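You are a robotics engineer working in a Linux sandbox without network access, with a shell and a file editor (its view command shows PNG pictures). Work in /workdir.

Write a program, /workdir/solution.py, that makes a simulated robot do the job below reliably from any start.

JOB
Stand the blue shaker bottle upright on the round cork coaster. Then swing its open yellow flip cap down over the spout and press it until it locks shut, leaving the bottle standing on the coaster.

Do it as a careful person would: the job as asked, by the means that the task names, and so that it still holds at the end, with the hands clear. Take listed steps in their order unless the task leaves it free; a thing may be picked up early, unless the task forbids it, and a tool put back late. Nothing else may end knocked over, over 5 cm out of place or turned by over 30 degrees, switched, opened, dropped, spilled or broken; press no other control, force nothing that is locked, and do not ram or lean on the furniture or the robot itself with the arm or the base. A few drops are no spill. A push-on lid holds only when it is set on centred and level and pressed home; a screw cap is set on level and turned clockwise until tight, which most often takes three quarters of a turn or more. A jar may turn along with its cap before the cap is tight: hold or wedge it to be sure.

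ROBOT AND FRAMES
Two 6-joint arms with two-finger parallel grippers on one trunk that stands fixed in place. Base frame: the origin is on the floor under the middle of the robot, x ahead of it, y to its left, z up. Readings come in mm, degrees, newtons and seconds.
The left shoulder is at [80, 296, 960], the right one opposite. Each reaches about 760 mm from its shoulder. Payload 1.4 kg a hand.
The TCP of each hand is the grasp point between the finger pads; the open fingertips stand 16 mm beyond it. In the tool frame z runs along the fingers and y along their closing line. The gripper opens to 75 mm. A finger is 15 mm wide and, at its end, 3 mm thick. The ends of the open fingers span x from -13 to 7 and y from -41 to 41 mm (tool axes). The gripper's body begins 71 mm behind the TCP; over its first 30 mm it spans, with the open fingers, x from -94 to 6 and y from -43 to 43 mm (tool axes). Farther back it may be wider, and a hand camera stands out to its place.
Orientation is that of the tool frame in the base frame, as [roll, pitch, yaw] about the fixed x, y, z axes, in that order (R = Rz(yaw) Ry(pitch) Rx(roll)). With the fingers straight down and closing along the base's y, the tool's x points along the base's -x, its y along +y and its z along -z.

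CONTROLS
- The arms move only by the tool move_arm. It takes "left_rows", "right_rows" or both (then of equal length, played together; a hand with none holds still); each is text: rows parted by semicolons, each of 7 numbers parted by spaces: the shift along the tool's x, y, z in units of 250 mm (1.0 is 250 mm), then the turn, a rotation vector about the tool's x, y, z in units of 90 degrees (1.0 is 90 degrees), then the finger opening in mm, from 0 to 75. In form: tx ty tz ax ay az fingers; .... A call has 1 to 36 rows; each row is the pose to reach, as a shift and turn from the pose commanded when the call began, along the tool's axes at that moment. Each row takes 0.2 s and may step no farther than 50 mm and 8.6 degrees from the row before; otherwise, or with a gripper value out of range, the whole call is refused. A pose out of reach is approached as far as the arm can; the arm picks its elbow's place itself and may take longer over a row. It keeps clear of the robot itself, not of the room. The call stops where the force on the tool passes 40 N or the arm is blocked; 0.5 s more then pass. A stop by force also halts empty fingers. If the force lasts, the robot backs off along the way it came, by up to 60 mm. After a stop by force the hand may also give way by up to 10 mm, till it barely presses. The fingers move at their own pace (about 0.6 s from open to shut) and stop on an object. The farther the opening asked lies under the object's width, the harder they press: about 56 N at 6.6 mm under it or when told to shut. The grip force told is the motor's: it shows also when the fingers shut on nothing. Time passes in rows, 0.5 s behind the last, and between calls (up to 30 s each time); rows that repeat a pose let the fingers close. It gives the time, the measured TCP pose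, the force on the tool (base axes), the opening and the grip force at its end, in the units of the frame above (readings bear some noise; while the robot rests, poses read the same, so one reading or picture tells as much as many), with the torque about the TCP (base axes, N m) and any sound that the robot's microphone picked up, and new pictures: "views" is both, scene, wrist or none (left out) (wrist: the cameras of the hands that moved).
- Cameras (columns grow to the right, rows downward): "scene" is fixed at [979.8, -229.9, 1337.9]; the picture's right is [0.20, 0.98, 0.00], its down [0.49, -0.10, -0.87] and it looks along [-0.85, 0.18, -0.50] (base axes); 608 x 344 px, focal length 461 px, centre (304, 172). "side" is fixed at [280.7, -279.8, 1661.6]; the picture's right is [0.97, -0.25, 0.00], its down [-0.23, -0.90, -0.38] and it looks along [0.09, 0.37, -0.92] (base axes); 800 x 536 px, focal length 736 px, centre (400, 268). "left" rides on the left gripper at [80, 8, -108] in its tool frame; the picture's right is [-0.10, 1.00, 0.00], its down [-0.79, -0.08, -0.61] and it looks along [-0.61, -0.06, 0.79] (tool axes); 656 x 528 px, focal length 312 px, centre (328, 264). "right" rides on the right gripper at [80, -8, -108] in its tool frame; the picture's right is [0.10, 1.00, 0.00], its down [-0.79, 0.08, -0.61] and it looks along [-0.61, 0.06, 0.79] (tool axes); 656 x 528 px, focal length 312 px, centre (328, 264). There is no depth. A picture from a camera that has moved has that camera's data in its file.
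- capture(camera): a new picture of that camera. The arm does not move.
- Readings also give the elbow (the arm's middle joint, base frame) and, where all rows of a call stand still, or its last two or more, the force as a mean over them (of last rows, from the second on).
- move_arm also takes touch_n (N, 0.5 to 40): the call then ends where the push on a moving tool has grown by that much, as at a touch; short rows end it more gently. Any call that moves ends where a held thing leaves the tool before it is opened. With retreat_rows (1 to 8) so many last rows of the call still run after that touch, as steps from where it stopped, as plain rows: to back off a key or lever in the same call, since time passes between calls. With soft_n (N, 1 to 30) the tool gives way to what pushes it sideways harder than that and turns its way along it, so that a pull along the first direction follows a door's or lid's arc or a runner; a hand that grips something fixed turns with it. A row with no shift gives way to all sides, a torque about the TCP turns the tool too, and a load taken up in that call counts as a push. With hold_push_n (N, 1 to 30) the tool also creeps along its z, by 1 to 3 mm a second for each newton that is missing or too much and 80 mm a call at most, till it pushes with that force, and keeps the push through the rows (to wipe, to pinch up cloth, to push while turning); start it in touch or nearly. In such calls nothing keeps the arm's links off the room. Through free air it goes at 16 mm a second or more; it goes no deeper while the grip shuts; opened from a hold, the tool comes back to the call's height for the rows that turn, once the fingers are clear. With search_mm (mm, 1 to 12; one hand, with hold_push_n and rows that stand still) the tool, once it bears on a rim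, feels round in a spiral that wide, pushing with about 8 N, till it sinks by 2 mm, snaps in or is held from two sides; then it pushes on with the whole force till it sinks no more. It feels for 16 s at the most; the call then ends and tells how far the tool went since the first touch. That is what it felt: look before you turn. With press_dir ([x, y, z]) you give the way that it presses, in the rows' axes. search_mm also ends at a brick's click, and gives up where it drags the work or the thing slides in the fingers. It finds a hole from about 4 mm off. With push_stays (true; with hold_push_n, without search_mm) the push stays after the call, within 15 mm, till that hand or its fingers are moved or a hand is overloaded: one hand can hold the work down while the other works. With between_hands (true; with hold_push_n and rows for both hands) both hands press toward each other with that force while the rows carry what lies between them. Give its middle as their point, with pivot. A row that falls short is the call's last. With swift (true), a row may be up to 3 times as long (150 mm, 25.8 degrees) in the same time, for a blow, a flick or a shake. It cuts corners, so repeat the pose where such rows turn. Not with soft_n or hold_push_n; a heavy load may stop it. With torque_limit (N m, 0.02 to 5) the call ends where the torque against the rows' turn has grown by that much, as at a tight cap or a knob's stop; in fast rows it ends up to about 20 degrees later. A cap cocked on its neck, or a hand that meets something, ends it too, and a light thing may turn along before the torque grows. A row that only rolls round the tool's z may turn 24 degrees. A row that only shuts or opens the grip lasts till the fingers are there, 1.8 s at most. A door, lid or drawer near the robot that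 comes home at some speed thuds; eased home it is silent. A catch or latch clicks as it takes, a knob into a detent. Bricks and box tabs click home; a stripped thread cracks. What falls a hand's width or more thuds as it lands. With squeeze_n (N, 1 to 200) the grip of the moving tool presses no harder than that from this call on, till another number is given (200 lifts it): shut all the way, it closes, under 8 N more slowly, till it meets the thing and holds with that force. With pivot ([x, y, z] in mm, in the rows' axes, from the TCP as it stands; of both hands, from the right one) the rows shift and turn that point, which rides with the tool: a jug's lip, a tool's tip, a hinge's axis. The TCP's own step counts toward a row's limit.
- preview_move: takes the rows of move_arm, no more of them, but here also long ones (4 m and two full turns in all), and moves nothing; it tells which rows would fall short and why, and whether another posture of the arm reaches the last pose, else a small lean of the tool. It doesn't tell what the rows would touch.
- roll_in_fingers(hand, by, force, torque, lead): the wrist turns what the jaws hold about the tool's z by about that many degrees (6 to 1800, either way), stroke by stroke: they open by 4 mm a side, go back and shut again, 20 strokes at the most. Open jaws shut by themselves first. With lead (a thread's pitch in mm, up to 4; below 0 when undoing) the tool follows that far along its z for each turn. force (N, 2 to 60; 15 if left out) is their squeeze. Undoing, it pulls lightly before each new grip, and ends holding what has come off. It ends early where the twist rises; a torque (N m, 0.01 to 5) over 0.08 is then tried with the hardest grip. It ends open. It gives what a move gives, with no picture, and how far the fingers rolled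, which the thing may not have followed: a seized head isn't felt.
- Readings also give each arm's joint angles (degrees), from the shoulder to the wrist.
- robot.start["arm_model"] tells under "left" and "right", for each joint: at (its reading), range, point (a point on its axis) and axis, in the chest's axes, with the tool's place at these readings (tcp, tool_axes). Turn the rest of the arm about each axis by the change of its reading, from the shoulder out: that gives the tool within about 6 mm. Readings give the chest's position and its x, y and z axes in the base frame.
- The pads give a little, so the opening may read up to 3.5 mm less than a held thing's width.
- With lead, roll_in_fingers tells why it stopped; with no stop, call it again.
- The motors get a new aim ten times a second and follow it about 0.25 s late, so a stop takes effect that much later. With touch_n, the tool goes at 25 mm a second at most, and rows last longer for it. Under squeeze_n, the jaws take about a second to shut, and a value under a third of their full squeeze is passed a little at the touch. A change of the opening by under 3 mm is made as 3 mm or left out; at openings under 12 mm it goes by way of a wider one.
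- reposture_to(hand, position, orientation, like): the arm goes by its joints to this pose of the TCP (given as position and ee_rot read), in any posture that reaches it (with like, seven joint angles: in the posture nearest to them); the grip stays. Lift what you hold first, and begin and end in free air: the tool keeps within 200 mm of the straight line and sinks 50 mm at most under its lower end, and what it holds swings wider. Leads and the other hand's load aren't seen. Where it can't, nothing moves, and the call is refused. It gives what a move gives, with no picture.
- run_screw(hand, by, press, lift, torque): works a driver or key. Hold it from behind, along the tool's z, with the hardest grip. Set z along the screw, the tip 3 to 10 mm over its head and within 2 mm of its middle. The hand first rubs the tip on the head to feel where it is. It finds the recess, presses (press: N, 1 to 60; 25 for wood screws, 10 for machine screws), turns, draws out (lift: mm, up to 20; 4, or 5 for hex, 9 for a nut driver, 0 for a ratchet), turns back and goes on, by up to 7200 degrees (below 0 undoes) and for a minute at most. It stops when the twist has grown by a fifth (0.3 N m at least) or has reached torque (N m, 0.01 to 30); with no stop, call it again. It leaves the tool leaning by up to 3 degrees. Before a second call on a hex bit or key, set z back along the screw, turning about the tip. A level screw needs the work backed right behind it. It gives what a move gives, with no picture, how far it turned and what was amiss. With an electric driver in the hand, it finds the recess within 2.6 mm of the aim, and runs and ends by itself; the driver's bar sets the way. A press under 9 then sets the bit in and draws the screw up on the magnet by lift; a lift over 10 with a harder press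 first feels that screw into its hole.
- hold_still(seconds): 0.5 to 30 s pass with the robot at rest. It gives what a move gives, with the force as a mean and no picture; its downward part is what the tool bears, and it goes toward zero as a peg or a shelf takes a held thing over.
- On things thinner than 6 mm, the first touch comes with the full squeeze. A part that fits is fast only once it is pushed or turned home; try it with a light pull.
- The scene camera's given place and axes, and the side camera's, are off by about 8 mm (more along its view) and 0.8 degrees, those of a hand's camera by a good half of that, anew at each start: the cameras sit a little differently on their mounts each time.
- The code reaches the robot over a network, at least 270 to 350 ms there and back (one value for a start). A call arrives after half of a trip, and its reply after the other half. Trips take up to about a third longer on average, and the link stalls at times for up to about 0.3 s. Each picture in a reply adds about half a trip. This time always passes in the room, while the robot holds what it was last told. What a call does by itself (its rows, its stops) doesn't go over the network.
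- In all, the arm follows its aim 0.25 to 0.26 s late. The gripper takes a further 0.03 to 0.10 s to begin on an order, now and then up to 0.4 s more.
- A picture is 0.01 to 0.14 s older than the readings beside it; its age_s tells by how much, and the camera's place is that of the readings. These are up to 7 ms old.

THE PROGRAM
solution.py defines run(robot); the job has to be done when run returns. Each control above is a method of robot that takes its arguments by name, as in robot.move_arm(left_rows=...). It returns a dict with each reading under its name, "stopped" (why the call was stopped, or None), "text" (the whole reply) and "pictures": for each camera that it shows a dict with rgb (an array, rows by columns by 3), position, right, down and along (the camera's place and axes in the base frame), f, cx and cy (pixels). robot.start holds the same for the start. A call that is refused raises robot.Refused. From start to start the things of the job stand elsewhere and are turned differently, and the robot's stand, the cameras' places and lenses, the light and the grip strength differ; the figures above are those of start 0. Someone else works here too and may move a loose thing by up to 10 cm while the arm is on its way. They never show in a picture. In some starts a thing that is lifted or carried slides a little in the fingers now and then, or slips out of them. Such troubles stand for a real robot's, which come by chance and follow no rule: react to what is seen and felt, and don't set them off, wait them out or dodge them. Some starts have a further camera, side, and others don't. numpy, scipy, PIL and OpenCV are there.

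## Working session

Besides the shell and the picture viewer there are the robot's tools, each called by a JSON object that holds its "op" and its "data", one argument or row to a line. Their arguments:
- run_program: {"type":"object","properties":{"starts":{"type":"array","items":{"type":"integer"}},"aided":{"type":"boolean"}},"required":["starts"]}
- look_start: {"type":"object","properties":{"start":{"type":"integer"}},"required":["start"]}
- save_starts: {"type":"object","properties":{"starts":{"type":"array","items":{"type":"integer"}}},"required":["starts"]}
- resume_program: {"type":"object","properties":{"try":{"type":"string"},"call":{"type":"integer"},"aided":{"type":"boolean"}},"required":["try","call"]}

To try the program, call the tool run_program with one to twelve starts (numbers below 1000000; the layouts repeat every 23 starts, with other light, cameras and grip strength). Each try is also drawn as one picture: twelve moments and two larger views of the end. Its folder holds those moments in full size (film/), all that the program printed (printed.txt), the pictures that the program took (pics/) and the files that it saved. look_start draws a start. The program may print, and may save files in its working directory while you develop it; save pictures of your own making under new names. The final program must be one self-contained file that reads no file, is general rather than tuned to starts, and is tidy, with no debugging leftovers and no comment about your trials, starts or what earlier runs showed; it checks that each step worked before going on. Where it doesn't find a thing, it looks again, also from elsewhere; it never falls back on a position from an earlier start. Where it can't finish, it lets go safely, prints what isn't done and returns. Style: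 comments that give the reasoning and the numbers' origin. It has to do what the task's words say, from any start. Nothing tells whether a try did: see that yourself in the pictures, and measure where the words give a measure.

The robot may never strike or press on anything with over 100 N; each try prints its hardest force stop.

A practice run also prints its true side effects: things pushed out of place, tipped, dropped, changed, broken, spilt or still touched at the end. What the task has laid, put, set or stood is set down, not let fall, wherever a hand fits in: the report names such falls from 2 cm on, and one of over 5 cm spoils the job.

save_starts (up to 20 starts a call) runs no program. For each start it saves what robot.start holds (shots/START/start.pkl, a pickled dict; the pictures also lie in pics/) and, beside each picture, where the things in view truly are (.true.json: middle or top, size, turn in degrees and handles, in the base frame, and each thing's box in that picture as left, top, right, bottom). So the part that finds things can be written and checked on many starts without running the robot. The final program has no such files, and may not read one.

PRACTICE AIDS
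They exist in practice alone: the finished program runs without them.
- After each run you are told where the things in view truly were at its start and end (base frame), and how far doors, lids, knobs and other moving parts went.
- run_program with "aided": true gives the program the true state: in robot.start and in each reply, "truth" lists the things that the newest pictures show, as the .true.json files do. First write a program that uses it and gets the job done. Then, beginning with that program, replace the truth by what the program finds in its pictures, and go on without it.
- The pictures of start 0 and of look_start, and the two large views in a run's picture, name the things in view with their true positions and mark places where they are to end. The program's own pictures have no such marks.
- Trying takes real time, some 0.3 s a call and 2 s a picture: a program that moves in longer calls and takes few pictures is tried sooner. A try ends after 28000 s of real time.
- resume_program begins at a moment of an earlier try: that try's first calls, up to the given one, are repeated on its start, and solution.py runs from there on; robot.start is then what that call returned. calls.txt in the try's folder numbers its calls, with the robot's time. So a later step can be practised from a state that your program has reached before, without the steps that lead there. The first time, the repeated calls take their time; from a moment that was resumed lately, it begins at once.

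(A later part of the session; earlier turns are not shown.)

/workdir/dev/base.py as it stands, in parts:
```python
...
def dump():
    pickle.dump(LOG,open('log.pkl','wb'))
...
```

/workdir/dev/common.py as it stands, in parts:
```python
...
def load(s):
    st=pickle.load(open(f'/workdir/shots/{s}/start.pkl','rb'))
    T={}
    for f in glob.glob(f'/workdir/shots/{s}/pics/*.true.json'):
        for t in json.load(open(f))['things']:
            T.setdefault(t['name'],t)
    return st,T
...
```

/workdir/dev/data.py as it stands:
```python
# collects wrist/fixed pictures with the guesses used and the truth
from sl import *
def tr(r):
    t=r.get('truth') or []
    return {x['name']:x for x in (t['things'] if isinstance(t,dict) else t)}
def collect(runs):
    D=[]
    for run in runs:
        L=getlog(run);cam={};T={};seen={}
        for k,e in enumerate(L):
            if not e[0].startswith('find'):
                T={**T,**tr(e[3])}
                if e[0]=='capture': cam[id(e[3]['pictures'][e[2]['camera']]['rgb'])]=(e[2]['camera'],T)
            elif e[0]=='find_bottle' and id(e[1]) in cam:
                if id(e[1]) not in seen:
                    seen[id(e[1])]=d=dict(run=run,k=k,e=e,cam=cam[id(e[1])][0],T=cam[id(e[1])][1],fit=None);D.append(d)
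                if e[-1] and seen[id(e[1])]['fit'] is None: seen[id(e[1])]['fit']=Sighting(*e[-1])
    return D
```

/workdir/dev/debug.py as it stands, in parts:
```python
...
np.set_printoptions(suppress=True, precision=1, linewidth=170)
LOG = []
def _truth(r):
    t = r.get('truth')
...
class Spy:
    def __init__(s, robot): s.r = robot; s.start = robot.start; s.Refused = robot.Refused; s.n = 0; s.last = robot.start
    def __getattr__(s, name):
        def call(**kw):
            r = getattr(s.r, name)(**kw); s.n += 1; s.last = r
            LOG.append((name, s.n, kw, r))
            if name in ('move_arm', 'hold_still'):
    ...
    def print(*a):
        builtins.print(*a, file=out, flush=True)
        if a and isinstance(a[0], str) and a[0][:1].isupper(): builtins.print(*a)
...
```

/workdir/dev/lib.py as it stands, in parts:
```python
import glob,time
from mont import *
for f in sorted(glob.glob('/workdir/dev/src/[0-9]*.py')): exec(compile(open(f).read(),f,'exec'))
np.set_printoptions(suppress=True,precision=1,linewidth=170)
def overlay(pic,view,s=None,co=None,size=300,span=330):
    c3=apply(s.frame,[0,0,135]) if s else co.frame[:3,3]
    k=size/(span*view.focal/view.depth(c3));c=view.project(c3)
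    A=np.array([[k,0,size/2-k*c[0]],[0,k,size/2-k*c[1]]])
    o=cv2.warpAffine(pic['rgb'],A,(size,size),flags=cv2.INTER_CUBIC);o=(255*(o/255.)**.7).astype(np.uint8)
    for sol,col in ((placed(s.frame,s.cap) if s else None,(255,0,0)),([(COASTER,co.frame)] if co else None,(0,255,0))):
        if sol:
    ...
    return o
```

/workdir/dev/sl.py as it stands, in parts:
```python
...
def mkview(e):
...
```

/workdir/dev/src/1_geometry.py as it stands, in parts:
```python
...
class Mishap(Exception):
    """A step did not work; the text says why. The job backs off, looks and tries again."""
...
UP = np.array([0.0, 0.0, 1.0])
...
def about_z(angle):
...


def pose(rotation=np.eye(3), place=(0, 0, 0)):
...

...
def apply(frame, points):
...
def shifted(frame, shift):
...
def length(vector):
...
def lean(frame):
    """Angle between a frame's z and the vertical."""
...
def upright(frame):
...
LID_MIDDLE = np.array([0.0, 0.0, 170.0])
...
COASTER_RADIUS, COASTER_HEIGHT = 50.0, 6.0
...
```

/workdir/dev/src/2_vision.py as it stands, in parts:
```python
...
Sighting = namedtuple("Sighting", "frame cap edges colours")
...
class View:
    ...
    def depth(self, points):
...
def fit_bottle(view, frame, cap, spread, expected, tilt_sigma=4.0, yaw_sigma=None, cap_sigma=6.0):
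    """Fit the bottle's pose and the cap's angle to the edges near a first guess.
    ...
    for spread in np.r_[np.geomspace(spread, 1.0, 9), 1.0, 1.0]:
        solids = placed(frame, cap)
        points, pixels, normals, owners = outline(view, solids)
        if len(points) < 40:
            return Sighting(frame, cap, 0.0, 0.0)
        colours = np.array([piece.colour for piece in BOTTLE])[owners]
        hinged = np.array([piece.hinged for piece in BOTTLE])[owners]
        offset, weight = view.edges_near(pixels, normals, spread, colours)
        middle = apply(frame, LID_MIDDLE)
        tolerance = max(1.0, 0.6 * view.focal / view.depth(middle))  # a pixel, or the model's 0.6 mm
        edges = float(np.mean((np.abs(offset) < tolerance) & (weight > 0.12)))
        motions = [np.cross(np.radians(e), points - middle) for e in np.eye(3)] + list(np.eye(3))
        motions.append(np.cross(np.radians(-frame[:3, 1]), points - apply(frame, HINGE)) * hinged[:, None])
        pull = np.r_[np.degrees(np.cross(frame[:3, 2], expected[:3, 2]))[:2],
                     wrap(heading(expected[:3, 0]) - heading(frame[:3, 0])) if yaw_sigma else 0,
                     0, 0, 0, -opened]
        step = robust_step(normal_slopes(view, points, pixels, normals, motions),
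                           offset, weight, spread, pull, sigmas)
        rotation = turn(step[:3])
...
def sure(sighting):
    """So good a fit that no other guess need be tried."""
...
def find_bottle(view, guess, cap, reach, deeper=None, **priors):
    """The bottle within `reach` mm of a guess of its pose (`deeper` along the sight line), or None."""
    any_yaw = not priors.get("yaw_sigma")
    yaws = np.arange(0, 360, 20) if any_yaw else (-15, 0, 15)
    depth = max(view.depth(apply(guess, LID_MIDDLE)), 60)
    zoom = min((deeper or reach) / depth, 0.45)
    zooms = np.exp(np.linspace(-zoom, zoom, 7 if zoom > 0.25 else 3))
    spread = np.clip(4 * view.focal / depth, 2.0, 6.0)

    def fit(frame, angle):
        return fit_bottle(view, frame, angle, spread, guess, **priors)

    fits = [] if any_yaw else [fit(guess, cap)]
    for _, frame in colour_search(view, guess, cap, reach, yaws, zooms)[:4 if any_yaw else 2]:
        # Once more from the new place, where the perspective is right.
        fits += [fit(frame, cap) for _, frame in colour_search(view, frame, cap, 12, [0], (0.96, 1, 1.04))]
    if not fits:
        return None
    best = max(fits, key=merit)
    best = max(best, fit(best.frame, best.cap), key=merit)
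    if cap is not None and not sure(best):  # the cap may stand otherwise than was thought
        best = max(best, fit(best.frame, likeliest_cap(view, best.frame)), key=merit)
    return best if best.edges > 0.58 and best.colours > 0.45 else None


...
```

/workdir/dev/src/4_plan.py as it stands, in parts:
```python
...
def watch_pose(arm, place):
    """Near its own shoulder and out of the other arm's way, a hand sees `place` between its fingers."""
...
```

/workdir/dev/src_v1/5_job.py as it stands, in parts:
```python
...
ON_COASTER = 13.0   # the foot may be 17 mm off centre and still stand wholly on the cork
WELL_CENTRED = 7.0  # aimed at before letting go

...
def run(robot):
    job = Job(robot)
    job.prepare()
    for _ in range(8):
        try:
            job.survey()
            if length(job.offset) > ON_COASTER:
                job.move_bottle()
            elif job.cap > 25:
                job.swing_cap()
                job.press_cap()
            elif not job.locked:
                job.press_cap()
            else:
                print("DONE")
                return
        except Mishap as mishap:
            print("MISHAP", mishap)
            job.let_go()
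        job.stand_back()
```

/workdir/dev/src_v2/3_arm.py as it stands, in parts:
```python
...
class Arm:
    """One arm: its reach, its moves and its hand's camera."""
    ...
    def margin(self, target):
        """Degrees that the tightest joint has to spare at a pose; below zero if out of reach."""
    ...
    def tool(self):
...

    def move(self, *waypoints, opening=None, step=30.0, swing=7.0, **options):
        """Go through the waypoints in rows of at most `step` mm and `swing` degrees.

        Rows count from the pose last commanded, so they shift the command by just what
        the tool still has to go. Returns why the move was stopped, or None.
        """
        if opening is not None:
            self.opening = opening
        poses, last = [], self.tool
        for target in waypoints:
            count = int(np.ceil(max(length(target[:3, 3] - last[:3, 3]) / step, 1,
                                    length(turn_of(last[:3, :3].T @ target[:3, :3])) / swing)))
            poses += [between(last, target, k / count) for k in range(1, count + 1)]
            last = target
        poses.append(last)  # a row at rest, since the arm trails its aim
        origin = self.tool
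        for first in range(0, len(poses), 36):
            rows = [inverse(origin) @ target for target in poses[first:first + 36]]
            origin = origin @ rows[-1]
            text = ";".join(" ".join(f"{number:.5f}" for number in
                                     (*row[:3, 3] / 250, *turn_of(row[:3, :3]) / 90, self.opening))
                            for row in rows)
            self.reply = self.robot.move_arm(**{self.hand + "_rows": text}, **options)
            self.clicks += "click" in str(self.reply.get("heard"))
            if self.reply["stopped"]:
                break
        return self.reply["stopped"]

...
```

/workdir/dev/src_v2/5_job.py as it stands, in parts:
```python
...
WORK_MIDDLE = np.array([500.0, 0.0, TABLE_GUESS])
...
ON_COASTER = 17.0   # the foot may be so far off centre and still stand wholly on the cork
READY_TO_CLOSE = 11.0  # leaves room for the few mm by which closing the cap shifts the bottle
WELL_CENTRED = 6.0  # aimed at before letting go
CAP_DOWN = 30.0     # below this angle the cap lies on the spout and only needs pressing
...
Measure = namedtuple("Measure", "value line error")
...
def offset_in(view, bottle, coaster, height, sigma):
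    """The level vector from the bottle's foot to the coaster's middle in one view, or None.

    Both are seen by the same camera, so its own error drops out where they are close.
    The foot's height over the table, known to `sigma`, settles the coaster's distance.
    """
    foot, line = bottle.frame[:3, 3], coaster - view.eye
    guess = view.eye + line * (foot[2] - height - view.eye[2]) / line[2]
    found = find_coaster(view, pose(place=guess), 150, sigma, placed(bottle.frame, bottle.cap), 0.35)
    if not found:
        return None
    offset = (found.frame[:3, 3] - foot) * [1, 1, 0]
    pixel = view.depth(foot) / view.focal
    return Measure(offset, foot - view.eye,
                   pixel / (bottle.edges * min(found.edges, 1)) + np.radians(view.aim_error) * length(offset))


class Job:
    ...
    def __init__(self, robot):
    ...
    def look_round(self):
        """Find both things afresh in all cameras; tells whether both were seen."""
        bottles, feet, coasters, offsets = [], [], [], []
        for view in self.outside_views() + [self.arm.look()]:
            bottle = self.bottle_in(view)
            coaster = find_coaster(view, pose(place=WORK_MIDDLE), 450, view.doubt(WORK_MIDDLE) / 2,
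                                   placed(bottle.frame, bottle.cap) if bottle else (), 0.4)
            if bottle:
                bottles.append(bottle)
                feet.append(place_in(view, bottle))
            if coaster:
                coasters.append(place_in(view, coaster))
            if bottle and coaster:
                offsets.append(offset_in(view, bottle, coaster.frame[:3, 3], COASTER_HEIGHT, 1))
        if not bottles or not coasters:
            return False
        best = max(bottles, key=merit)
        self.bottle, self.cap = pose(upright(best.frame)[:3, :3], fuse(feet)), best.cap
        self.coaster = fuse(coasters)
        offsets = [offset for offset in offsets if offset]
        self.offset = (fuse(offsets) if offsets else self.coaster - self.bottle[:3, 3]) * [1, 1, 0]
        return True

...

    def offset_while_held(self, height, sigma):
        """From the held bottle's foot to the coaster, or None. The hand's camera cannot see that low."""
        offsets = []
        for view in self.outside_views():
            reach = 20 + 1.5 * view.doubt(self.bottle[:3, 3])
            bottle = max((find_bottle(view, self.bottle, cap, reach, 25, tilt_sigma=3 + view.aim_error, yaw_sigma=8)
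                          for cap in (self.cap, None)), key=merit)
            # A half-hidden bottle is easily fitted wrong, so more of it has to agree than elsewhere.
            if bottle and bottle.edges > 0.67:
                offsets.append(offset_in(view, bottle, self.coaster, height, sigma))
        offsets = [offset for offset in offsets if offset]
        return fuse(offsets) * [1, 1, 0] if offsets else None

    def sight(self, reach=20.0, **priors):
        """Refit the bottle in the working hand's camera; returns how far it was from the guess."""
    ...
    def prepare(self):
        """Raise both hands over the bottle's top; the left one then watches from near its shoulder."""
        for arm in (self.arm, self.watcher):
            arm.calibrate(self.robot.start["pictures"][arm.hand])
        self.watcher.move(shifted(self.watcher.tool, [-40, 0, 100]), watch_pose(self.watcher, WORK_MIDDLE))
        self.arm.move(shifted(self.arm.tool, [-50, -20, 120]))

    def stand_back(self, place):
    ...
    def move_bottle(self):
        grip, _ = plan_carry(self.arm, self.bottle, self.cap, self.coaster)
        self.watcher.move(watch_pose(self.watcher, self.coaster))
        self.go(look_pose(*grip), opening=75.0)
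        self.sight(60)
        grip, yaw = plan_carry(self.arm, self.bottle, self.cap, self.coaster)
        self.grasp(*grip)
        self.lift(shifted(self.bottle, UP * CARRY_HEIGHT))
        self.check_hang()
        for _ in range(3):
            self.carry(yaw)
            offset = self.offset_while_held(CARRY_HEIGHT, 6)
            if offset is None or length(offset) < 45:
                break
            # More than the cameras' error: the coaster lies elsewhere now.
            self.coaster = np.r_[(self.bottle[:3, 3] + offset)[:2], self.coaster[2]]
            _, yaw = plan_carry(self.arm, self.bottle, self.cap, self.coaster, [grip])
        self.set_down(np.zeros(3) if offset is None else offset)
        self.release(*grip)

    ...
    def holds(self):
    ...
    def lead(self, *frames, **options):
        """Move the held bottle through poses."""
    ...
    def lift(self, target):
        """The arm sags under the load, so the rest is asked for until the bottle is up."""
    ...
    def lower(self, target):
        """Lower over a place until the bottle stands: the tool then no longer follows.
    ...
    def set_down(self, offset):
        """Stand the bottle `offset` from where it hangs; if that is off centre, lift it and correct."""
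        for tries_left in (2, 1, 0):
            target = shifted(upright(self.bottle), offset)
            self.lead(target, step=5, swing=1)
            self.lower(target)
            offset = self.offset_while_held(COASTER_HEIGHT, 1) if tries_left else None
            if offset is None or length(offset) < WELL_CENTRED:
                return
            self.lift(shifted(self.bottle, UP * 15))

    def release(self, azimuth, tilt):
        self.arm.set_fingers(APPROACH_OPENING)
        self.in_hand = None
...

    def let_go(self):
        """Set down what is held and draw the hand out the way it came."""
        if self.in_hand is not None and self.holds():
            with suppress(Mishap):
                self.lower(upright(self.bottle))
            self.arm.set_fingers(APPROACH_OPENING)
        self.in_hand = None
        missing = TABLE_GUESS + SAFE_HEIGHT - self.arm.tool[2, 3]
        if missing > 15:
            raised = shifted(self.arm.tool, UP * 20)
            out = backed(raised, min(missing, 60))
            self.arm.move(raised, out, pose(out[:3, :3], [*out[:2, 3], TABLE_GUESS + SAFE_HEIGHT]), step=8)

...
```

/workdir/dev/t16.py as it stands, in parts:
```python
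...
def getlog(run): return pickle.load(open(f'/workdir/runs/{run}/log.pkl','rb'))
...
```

View /workdir/dev/m.png

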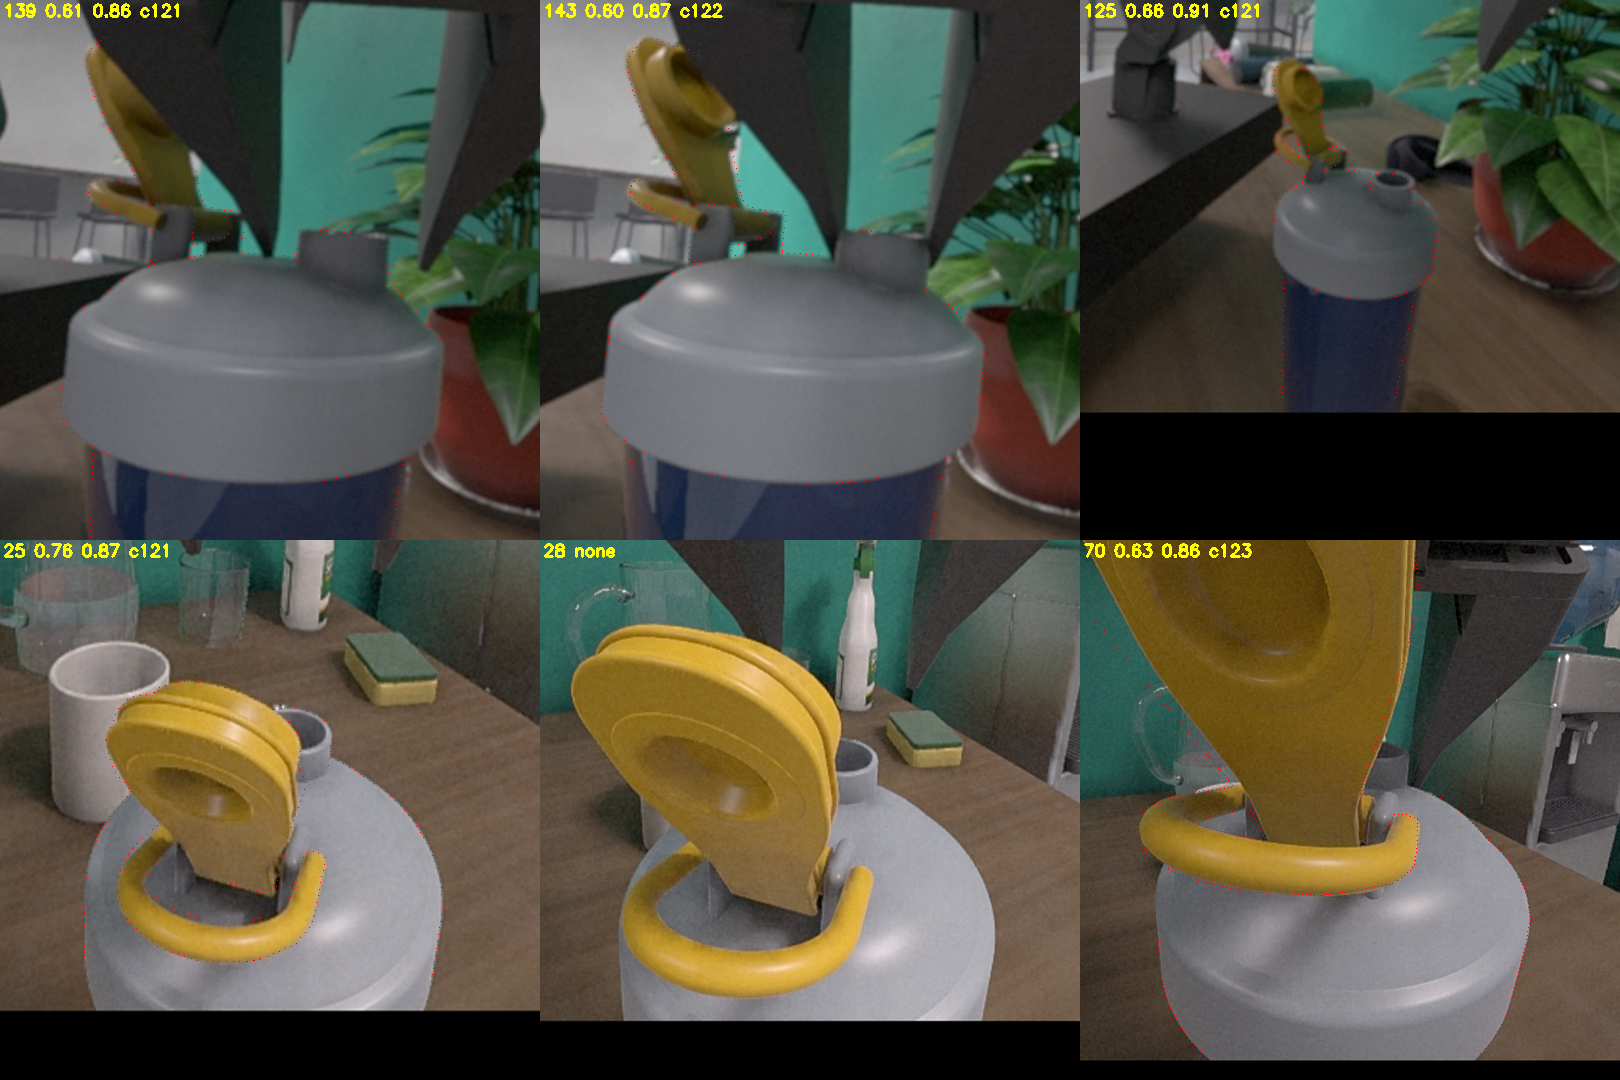

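```bash
cd /workdir/dev && python3 - <<'E'
p='src/2_vision.py';s=open(p).read()
s=s.replace('''        middle = apply(frame, LID_MIDDLE)
        tolerance = max(1.0, 0.6 * view.focal / view.depth(middle))  # a pixel, or the model's 0.6 mm
''','''        middle = apply(frame, LID_MIDDLE)
        tolerance = np.maximum(1.0, 0.7 * view.focal / view.depth(points))  # a pixel, or the model's 0.7 mm
''')
open(p,'w').write(s)
E
cat > t19.py <<'E'
# close-range fits from disturbed guesses: how do wrong fits score?
from data import *
from multiprocessing import Pool
import sys,os
runs=sorted(os.path.basename(d) for a in sys.argv[1:] for d in glob.glob(f'/workdir/runs/{a}*'))
def one(run):
    rng=np.random.default_rng(1)
    L=pickle.load(open(f'/workdir/runs/{run}/log.pkl','rb'));cam={};seen=set();R=[]
    for k,e in enumerate(L):
        if e[0]=='capture': cam[id(e[3]['pictures'][e[2]['camera']]['rgb'])]=e[2]['camera']
        elif e[0]=='find_bottle' and cam.get(id(e[1]))=='right' and id(e[1]) not in seen and e[7].get('yaw_sigma') and e[-1]:
            seen.add(id(e[1]));v=mkview(e);o=Sighting(*e[-1])
            for amp in (0,10,20):
                g=shifted(o.frame,rng.normal(size=3)*amp*[1,1,.3])@pose(about_z(rng.normal()*amp))
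                f=fit_bottle(v,g,o.cap,5,g,yaw_sigma=5)
                R.append((amp,f.edges,f.colours,length(apply(f.frame,[21,0,190])-apply(o.frame,[21,0,190])),v.depth(apply(o.frame,[21,0,190]))))
    return R
A=np.array(sum(Pool(2).map(one,runs,1),[]));pickle.dump(A,open('t19.pkl','wb'))
good=A[:,0]==0;print('good edges',np.percentile(A[good,1],[0,1,5,50]).round(2).tolist(),'col',np.percentile(A[good,2],[0,1,5,50]).round(2).tolist())
B=A[A[:,3]>4];B=B[np.argsort(-B[:,1]-.5*B[:,2])];print(len(B));print(B[:30].round(2).tolist())
E
time OMP_NUM_THREADS=1 python3 t19.py 013 014; OMP_NUM_THREADS=1 python3 - <<'E'
from data import *
L=getlog('012_start38');e=L[28];v=mkview(e);g,cap=e[6][:2]
f=fit_bottle(v,g,cap,6,g,yaw_sigma=5);print(f.edges,f.colours,f.frame[:3,3]-g[:3,3],f.cap)
for i in range(3):
  f=fit_bottle(v,f.frame,f.cap,6,g,yaw_sigma=5);print(f.edges,f.colours,f.frame[:3,3]-g[:3,3],f.cap,lean(f.frame))
print(find_bottle(v,*e[6],**e[7]))
E
```

```text
good edges [0.59, 0.61, 0.66, 0.83] col [0.8, 0.82, 0.85, 0.91]
323
[[10.0, 0.66, 0.89, 5.18, 338.12], [10.0, 0.57, 0.95, 4.74, 181.0], [10.0, 0.58, 0.91, 4.23, 140.04], [10.0, 0.57, 0.92, 4.39, 176.95], [10.0, 0.55, 0.96, 10.18, 159.33], [20.0, 0.53, 0.9, 15.54, 295.47], [10.0, 0.51, 0.92, 8.68, 154.33], [10.0, 0.5, 0.92, 6.03, 140.3], [10.0, 0.54, 0.84, 15.07, 373.69], [10.0, 0.48, 0.93, 9.92, 174.44], [20.0, 0.51, 0.88, 5.68, 138.73], [10.0, 0.5, 0.86, 10.3, 220.79], [10.0, 0.5, 0.86, 7.75, 138.74], [20.0, 0.49, 0.85, 32.09, 341.11], [10.0, 0.47, 0.86, 6.61, 142.63], [20.0, 0.45, 0.9, 15.93, 185.29], [10.0, 0.48, 0.84, 8.4, 131.65], [10.0, 0.45, 0.89, 7.9, 139.4], [10.0, 0.47, 0.83, 10.18, 137.92], [20.0, 0.45, 0.87, 22.35, 146.23], [20.0, 0.48, 0.8, 9.91, 295.44], [10.0, 0.45, 0.85, 5.02, 140.71], [10.0, 0.53, 0.69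, 5.44, 296.69], [10.0, 0.44, 0.86, 6.71, 140.58], [20.0, 0.48, 0.72, 6.12, 179.51], [20.0, 0.43, 0.81, 57.41, 384.88], [10.0, 0.38, 0.91, 6.46, 165.8], [10.0, 0.42, 0.82, 8.15, 132.98], [20.0, 0.36, 0.91, 16.79, 134.21], [20.0, 0.46, 0.7, 12.24, 177.97]]
0.3229665071770335 0.7286621672890262 [-11.8  -5.2  -3.9] 123.42891342759985
0.3919239904988123 0.7771966438881173 [-11.9  -5.   -3.9] 126.66032895270524 3.5693325598994177
0.48936170212765956 0.8237757728754234 [-8.9 -3.6 -4.2] 125.89364649087473 4.463901989783857
0.535377358490566 0.8353018187386289 [-8.4 -3.6 -4.2] 125.40500862392678 4.622078036385844
None
real	0m40.268s
user	1m16.552s
sys	0m1.125s
```

```bash
cd /workdir/dev && python3 - <<'E'
p='src/2_vision.py';s=open(p).read()
s=s.replace("spread = np.clip(4 * view.focal / depth, 2.0, 6.0)","spread = np.clip(4 * view.focal / depth, 2.0, 12.0)")
s=s.replace('''    best = max(best, fit(best.frame, best.cap), key=merit)
    if cap''','''    for _ in range(3):  # from close by, a fit may need several rounds to settle
        best = max(best, fit(best.frame, best.cap), key=merit)
        if sure(best):
            break
    if cap''')
s=s.replace("best.edges > 0.58 and","best.edges > 0.55 and")
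open(p,'w').write(s)
E
time OMP_NUM_THREADS=1 python3 t18.py 012_start38 013 014
```

```text
244 mean [0.809, 0.826, 0.891, 0.908, 0.192] none [2 0]
012_start38 28 [0.0, 0.77, 0.0, 0.91, -1.0]
012_start38 49 [0.67, 0.75, 0.75, 0.83, 0.47]
012_start38 57 [0.66, 0.73, 0.75, 0.85, 0.22]
012_start38 70 [0.63, 0.82, 0.86, 0.95, 0.27]
014_start12 36 [0.68, 0.7, 0.91, 0.91, 0.02]
014_start12 70 [0.67, 0.68, 0.89, 0.89, 0.02]
014_start12 125 [0.66, 0.65, 0.91, 0.89, 5.14]
014_start12 129 [0.62, 0.66, 0.88, 0.88, 0.51]
014_start12 139 [0.61, 0.63, 0.86, 0.86, 0.05]
014_start12 143 [0.6, 0.59, 0.87, 0.87, 0.1]
014_start12 149 [0.61, 0.62, 0.87, 0.87, 0.14]
014_start12 152 [0.65, 0.66, 0.87, 0.87, 0.15]
014_start12 244 [0.64, 0.63, 0.9, 0.9, 0.16]
014_start12 248 [0.67, 0.69, 0.88, 0.88, 0.61]
014_start12 260 [0.66, 0.7, 0.86, 0.86, 0.08]
014_start12 264 [0.65, 0.66, 0.87, 0.88, 0.07]
014_start12 270 [0.64, 0.66, 0.87, 0.87, 0.14]
014_start12 273 [0.65, 0.64, 0.87, 0.87, 0.16]
014_start16 21 [0.82, 0.8, 0.89, 0.9, 3.61]
014_start18 108 [0.69, 0.63, 0.78, 0.87, 3.56]
014_start22 126 [0.72, 0.66, 0.87, 0.91, 0.11]
014_start38 21 [0.67, 0.73, 0.76, 0.86, 0.23]
014_start38 115 [0.71, 0.68, 0.82, 0.87, 0.25]
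014_start9 103 [0.0, 0.74, 0.0, 0.92, -1.0]
real	1m15.031s
user	2m21.561s
sys	0m1.041s
```

```bash
cd /workdir/dev && cat > scan.py <<'E'
# jumps of things while not held
import pickle,glob,sys,os
import numpy as np
for d in sorted(sum([glob.glob(f'/workdir/runs/{a}*') for a in sys.argv[1:]],[])):
    if not os.path.exists(d+'/log.pkl'): continue
    try: L=pickle.load(open(d+'/log.pkl','rb'))
    except Exception as x: print(d,x); continue
    last={};out=[];w=75;pw=75
    for e in L:
        if not isinstance(e[0],str) or e[0].startswith('find') or len(e)<4 or not isinstance(e[3],dict): continue
        t=e[3].get('truth');pw,w=w,e[3].get('right_gripper_width',w)
        if not t: continue
        for x in (t['things'] if isinstance(t,dict) else t):
            n=x['name'];c=np.array(x['centre'])
            if n in ('flip cap','carry loop','shaker lid'): continue
            held=n=='shaker bottle' and (19<w<26 or 19<pw<26)
            if n in last and np.linalg.norm(c-last[n])>8 and not held: out.append((e[1],n,last[n].tolist(),c.tolist()))
            last[n]=c
    if out: print(d[-12:],out)
E
python3 scan.py 009 01; ls ../runs/014_start12; head -c 600 ../runs/014_start12/calls.txt
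```

```text
s/010_start8 [(43, 'shaker bottle', [565.0, 45.0, 797.0], [571.0, 40.0, 795.0])]
calls.txt
film
film.png
log.pkl
pics
printed.txt
solution.py
trace.txt
1 4.8 s move_arm
2 6.9 s move_arm
3 7.3 s capture
4 7.9 s capture
5 8.6 s capture
6 9.2 s capture
7 21.4 s move_arm
8 24.7 s move_arm
9 25.1 s capture
10 30.2 s move_arm
11 30.6 s capture
12 33.8 s move_arm
13 34.3 s capture
14 37.0 s move_arm
15 37.5 s capture
16 40.9 s move_arm
17 41.2 s capture
18 45.4 s move_arm
19 45.7 s capture
20 50.1 s move_arm
21 50.5 s capture
22 54.2 s move_arm
23 54.6 s capture
24 57.3 s move_arm
25 57.8 s capture
26 62.7 s move_arm
27 63.1 s capture
28 68.6 s move_arm
29 69.1 s capture
30 72.2 s move_arm
31 74.3 s move_arm
32 76.0 s move_arm
33 76.4 s capture
34 8
```

```bash
cd /workdir/dev && python3 - <<'E'
p='src/5_job.py';s=open(p).read()
def rep(a,b):
    global s
    assert s.count(a)==1,a
    s=s.replace(a,b)
rep('''    pixel = view.depth(foot) / view.focal
    return Measure(offset, foot - view.eye,
                   pixel / (bottle.edges * min(found.edges, 1)) + np.radians(view.aim_error) * length(offset))
''','''    # A good fit is true to a pixel; the error grows fast as less of the outline agrees.
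    pixels = 0.35 / (bottle.edges - 0.45) / min(found.edges, 1)
    return Measure(offset, foot - view.eye,
                   pixels * view.depth(foot) / view.focal + np.radians(view.aim_error) * length(offset))
''')
rep('''    def offset_while_held(self, height, sigma):
        """From the held bottle's foot to the coaster, or None. The hand's camera cannot see that low."""''',
'''    def offset_from_outside(self, height, sigma):
        """From the bottle's foot to the coaster, or None, while the hand is too close to see that low."""''')
rep('''            # A half-hidden bottle is easily fitted wrong, so more of it has to agree than elsewhere.
            if bottle and bottle.edges > 0.67:
''','''            if bottle:
''')
s=s.replace('offset_while_held','offset_from_outside')
rep('''        self.watcher.move(shifted(self.watcher.tool, [-40, 0, 100]), watch_pose(self.watcher, WORK_MIDDLE))
        self.arm.move(shifted(self.arm.tool, [-50, -20, 120]))
''','''            # Back toward the shoulder first, so as not to rise into whatever stands ahead.
            back = np.r_[(arm.base - arm.tool[:3, 3])[:2], 0]
            back *= 60 / length(back)
            arm.move(shifted(arm.tool, back), shifted(arm.tool, back + UP * 120))
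        self.watcher.move(watch_pose(self.watcher, WORK_MIDDLE))
''')
rep('''        for tries_left in (2, 1, 0):
            target = shifted(upright(self.bottle), offset)
            self.lead(target, step=5, swing=1)
            self.lower(target)
            offset = self.offset_from_outside(COASTER_HEIGHT, 1) if tries_left else None
            if offset is None or length(offset) < WELL_CENTRED:
                return
            self.lift(shifted(self.bottle, UP * 15))
''','''        target = shifted(upright(self.bottle), offset)
        for tries_left in (2, 1, 0):
            self.lead(target, step=5, swing=1)
            self.lower(target)
            offset = self.offset_from_outside(COASTER_HEIGHT, 1) if tries_left else None
            if offset is None or length(offset) < WELL_CENTRED:
                return
            target = shifted(upright(self.bottle), offset + UP * 15)
            self.lift(shifted(self.bottle, UP * 15))
''')
rep('''        self.sight(60)
        path = swing_path''','''        self.sight(60)
        # Last chance to put the bottle right, should it have been moved: a shut cap hides the spout.
        offset = self.offset_from_outside(COASTER_HEIGHT, 1)
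        if offset is not None and length(offset) > ON_COASTER + 8:
            raise Mishap("the bottle has left the coaster")
        path = swing_path''')
rep('WELL_CENTRED = 6.0 ','WELL_CENTRED = 7.0 ')
open(p,'w').write(s)
E
sed -i 's/offset_while_held/offset_from_outside/' debug.py
OMP_NUM_THREADS=1 python3 - <<'E'
from lib import *
class R: pass
for s in (0,9,3,12,17):
    r=R();r.start=pickle.load(open(f'/workdir/shots/{s}/start.pkl','rb'))
    for h in ('left','right'):
        a=Arm(r,h);back=np.r_[(a.base-a.tool[:3,3])[:2],0];back*=60/length(back)
        print(s,h,a.base,a.tool[:3,3],[round(a.margin(shifted(a.tool,x))) for x in (back*0,back,back+UP*120)])
import collections
print(collections.Counter(tuple(np.round(pickle.load(open(f'/workdir/shots/{s}/start.pkl','rb'))['left_position'],-1)) for s in range(40)))
print(collections.Counter(tuple(np.round(pickle.load(open(f'/workdir/shots/{s}/start.pkl','rb'))['right_position'],-1)) for s in range(40)))
E
OMP_NUM_THREADS=1 python3 t16.py h2.pkl 013 014 && python3 t17.py h2.pkl | grep fused
```

```text
0 left [ 60.1 299.9 960.1] [389.8 223.8 886.4] [28, 33, 6]
0 right [  60.1 -300.1  960.1] [ 397.5 -302.7  884.5] [28, 33, 6]
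9 left [ 59.9 300.  960. ] [308.3 300.1 884.6] [35, 35, 7]
9 right [  59.9 -300.   960. ] [ 398.5 -299.9  883.9] [28, 33, 6]
3 left [ 60.  300.1 960.1] [388.3 221.4 885.7] [28, 33, 6]
3 right [  60.  -299.9  960.1] [ 396.4 -302.9  884.2] [28, 33, 6]
12 left [ 60.  300.1 960. ] [386.2 221.9 888.4] [27, 32, 5]
12 right [  60.  -299.9  960. ] [ 397.2 -300.   884.7] [28, 33, 6]
17 left [ 60. 300. 960.] [304.8 299.9 883.7] [34, 35, 6]
17 right [  60. -300.  960.] [ 397.1 -300.8  884.4] [28, 33, 6]
Counter({(np.float64(310.0), np.float64(300.0), np.float64(880.0)): 14, (np.float64(390.0), np.float64(220.0), np.float64(890.0)): 11, (np.float64(300.0), np.float64(300.0), np.float64(890.0)): 6, (np.float64(310.0), np.float64(300.0), np.float64(890.0)): 5, (np.float64(300.0), np.float64(300.0), np.float64(880.0)): 4})
Counter({(np.float64(400.0), np.float64(-300.0), np.float64(880.0)): 36, (np.float64(390.0), np.float64(-300.0), np.float64(880.0)): 2, (np.float64(400.0), np.float64(-300.0), np.float64(890.0)): 2})
 fused 3 0.58 n 38 none 0 mean 3.8 p90 9.0 max 13.1
 fused 3 0.62 n 38 none 0 mean 3.8 p90 9.0 max 13.1
 fused 3 0.67 n 38 none 3 mean 3.7 p90 9.0 max 13.1
 fused 2 0.58 n 38 none 0 mean 4.2 p90 9.0 max 13.6
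 fused 2 0.62 n 38 none 0 mean 4.2 p90 9.0 max 13.6
 fused 2 0.67 n 38 none 4 mean 4.0 p90 9.4 max 13.6
```

```bash
cd /workdir/dev && python3 - <<'E'
p='src/5_job.py';s=open(p).read()
def rep(a,b):
    global s
    assert s.count(a)==1,a
    s=s.replace(a,b)
rep('''    # A good fit is true to a pixel; the error grows fast as less of the outline agrees.
    pixels = 0.35 / (bottle.edges - 0.45) / min(found.edges, 1)
''','''    pixels = 1 / (bottle.edges * min(found.edges, 1))  # a whole outline is fitted to about a pixel
''')
rep('''    def let_go(self):
        """Set down what is held and draw the hand out the way it came."""
        if self.in_hand is not None and self.holds():
            with suppress(Mishap):
''','''    def let_go(self):
        """Set down what is held and draw the hand out the way it came."""
        if self.in_hand is not None and self.holds():
            with suppress(Mishap, self.robot.Refused):
''')
open(p,'w').write(s)
p='debug.py';s=open(p).read()
s=s.replace('''    def __init__(s, robot): s.r = robot; s.start = robot.start;''','''    def __init__(s, robot):
        s.r = robot; s.start = dict(robot.start)
        if NO_SIDE: s.start['pictures'] = {k: v for k, v in s.start['pictures'].items() if k != 'side'}
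        print('cameras', list(robot.start['pictures']))
       ''').replace('''LOG = []''','''LOG = []
NO_SIDE = False''')
open(p,'w').write(s)
E
grep -n "Refused" -r src; sed -n 18,28p debug.py
```

```text
src/5_job.py:358:            with suppress(Mishap, self.robot.Refused):
src/5_job.py:398:        except (Mishap, robot.Refused) as mishap:
    if 'coaster' in T: o += ' C%s' % T['coaster']['centre']
    return o.replace('.0', '')
class Spy:
    def __init__(s, robot):
        s.r = robot; s.start = dict(robot.start)
        if NO_SIDE: s.start['pictures'] = {k: v for k, v in s.start['pictures'].items() if k != 'side'}
        print('cameras', list(robot.start['pictures']))
        s.Refused = robot.Refused; s.n = 0; s.last = robot.start
    def __getattr__(s, name):
        def call(**kw):
            r = getattr(s.r, name)(**kw); s.n += 1; s.last = r
```

```bash
cd /workdir/dev && python3 - <<'E'
def edit(p,*pairs):
    s=open(p).read()
    for a,b in pairs:
        assert s.count(a)==1,a
        s=s.replace(a,b)
    open(p,'w').write(s)
edit('src/5_job.py',("with suppress(Mishap, self.robot.Refused):","with suppress(Mishap):"),("except (Mishap, robot.Refused) as mishap:","except Mishap as mishap:"))
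edit('src/3_arm.py',('''            self.reply = self.robot.move_arm(**{self.hand + "_rows": text}, **options)
''','''            try:
                self.reply = self.robot.move_arm(**{self.hand + "_rows": text})
            except self.robot.Refused as refusal:
                return f"refused: {refusal}"
'''),("step=30.0, swing=7.0, **options):","step=30.0, swing=7.0):"))
E
grep -n "options" src/5_job.py | head; sed -i 's/^NO_SIDE = False/NO_SIDE = True/' debug.py; ./mk.sh src/[1-5]*.py debug.py; python3 -m pyflakes ../solution.py 2>/dev/null | head
```

```text
151:    def go(self, *tools, **options):
153:        stopped = self.arm.move(*[self.bottle @ tool for tool in tools], **options)
244:    def lead(self, *frames, **options):
246:        stopped = self.arm.move(*[frame @ inverse(self.in_hand) for frame in frames], **options)
```

{"op": "run_program", "data": {
  "starts": [55],
  "aided": true
}}

```text
start 55: the program ran to its end; ended at 174 s after 88 calls; force stops 0; side effects: none; picture: runs/015_start55/film.png
truly, at the start (base frame, mm): shaker bottle middle [559.0, -194.0, 789.0], turned -41.0 degrees; coaster middle [502.0, -33.0, 708.0], turned 0.0 degrees; flip cap middle [590.0, -159.0, 930.0], turned to 120.0 degrees (shut 0.0, open 140.0); shaker lid middle [559.0, -194.0, 881.0], turned -41.0 degrees; carry loop middle [589.0, -160.0, 907.0], turned to 80.0 degrees (shut 0.0, open 95.0); pothos in a red pot middle [547.0, 389.0, 884.0], turned -45.0 degrees; first walnut drawer middle [175.0, 223.0, 622.0], slid to 0.0 (shut 0.0, open 270.0); plant saucer middle [555.0, 400.0, 714.0], turned -45.0 degrees; second walnut drawer middle [610.0, -213.0, 622.0], slid to 0.0 (shut 0.0, open 270.0); dark cloth middle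 [394.0, 602.0, 721.0], its own corners [[365.0, 601.0, 706.0], [369.0, 525.0, 721.0], [510.0, 566.0, 706.0], [407.0, 672.0, 706.0]], 37% lying open
truly, at the end (base frame, mm): shaker bottle middle [504.0, -26.0, 795.0], turned 46.0 degrees; coaster middle [502.0, -32.0, 708.0], turned 0.0 degrees; flip cap middle [513.0, -34.0, 913.0], turned to -0.0 degrees (shut 0.0, open 140.0); carry loop middle [472.0, 5.0, 912.0], turned to 80.7 degrees (shut 0.0, open 95.0); shaker lid middle [504.0, -26.0, 887.0], turned 46.0 degrees; pothos in a red pot middle [547.0, 389.0, 884.0], turned -45.0 degrees; dark cloth middle [394.0, 602.0, 721.0], its own corners [[365.0, 601.0, 706.0], [369.0, 525.0, 721.0], [510.0, 566.0, 706.0], [407.0, 672.0, 706.0]], 37% lying open; plant saucer middle [555.0, 400.0, 714.0], turned -45.0 degrees
truly, parts that move: flip cap turns from 0 (shut) to 140 (open) degrees: 120 at the start, -0 to 120.7 on the way, -0 at the end; carry loop turns from 0 (shut) to 95 (open) degrees: 80 at the start, 80 to 80.7 on the way, 80.7 at the end; first walnut drawer slides from 0 (shut) to 270 (open) mm: 0 at the start, 0 to 0 on the way, 0 at the end; second walnut drawer slides from 0 (shut) to 270 (open) mm: 0 at the start, 0 to 0 on the way, 0 at the end
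Done: the bottle stands on the coaster and its cap is locked.
```

```bash
cd /workdir/dev && grep -n "^NO_SIDE" ../solution.py && cat src/[1-5]*.py debug.py | cmp - ../solution.py && echo same && cat > rep.py <<'E'
# one line per run: final offset, hover heights, tilt, mishaps
import pickle,glob,sys,os,re
import numpy as np
for d in sorted(sum([glob.glob(f'/workdir/runs/{a}*') for a in sys.argv[1:]],[])):
    T=open(d+'/trace.txt').read();rows=[]
    for l in T.split('\n'):
        m=re.match(r'#(\d+) t(\d+) r .* w([\d.]+) .*B\[(.*?)\] tilt(\d+).* cap([-\d.]+) C\[(.*?)\]',l)
        if m: rows.append((float(m[3]),eval(m[4]),int(m[5]),float(m[6]),eval(m[7]),int(m[2])))
    o=os.path.basename(d)
    if rows:
        held=[r for r in rows if 19<r[0]<26];free=[r for r in rows if not 19<r[0]<26];b,c=rows[-1][1],rows[-1][4]
        o+=' t%d off %.0f cap %.0f hmax %d tilt held %d free %d coaster moved %.0f'%(rows[-1][5],np.hypot(b[0]-c[0],b[1]-c[1]),rows[-1][3],max(r[1][2] for r in rows)-789,max([r[2] for r in held] or [0]),max(r[2] for r in free),np.hypot(c[0]-rows[0][4][0],c[1]-rows[0][4][1]))
    print(o,'grasps',T.count('>> grasp'),'lifts',T.count('>> lift'),'presses',T.count('>> press'),[x[:60] for x in re.findall(r'Backing off: (?:the arm was stopped: )?(.*)',T)],re.findall(r'(?:Done|Not done)',T), '' if "'side'" in T or 'cameras' not in T else 'NO SIDE CAM')
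E
python3 rep.py 013 014 015
```

```text
1336:NO_SIDE = True
same
013_start20 t209 off 2 cap -0 hmax 38 tilt held 6 free 3 coaster moved 2 grasps 1 lifts 2 presses 1 [] ['Done'] 
014_start10 t262 off 7 cap -0 hmax 33 tilt held 3 free 4 coaster moved 1 grasps 2 lifts 2 presses 1 [] ['Done'] 
014_start11 t174 off 1 cap -0 hmax 28 tilt held 5 free 1 coaster moved 1 grasps 1 lifts 1 presses 1 [] ['Done'] 
014_start12 t499 off 5 cap -0 hmax 41 tilt held 4 free 2 coaster moved 2 grasps 3 lifts 7 presses 1 [] ['Done'] 
014_start13 t196 off 9 cap -0 hmax 35 tilt held 4 free 1 coaster moved 1 grasps 1 lifts 3 presses 1 [] ['Done'] 
014_start16 t168 off 7 cap -0 hmax 23 tilt held 3 free 1 coaster moved 1 grasps 1 lifts 1 presses 1 [] ['Done'] 
014_start17 t180 off 3 cap -0 hmax 24 tilt held 3 free 2 coaster moved 0 grasps 1 lifts 2 presses 1 [] ['Done'] 
014_start18 t182 off 5 cap -0 hmax 32 tilt held 3 free 2 coaster moved 1 grasps 1 lifts 1 presses 1 [] ['Done'] 
014_start19 t206 off 8 cap -0 hmax 27 tilt held 5 free 2 coaster moved 1 grasps 1 lifts 3 presses 1 [] ['Done'] 
014_start22 t209 off 7 cap -0 hmax 33 tilt held 5 free 3 coaster moved 2 grasps 1 lifts 2 presses 1 [] ['Done'] 
014_start38 t183 off 11 cap -0 hmax 38 tilt held 9 free 2 coaster moved 0 grasps 1 lifts 1 presses 1 [] ['Done'] 
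014_start9 t172 off 2 cap -0 hmax 35 tilt held 4 free 1 coaster moved 1 grasps 1 lifts 1 presses 1 [] ['Done'] 
015_start55 t172 off 6 cap -0 hmax 33 tilt held 4 free 2 coaster moved 1 grasps 1 lifts 1 presses 1 [] ['Done'] 
```

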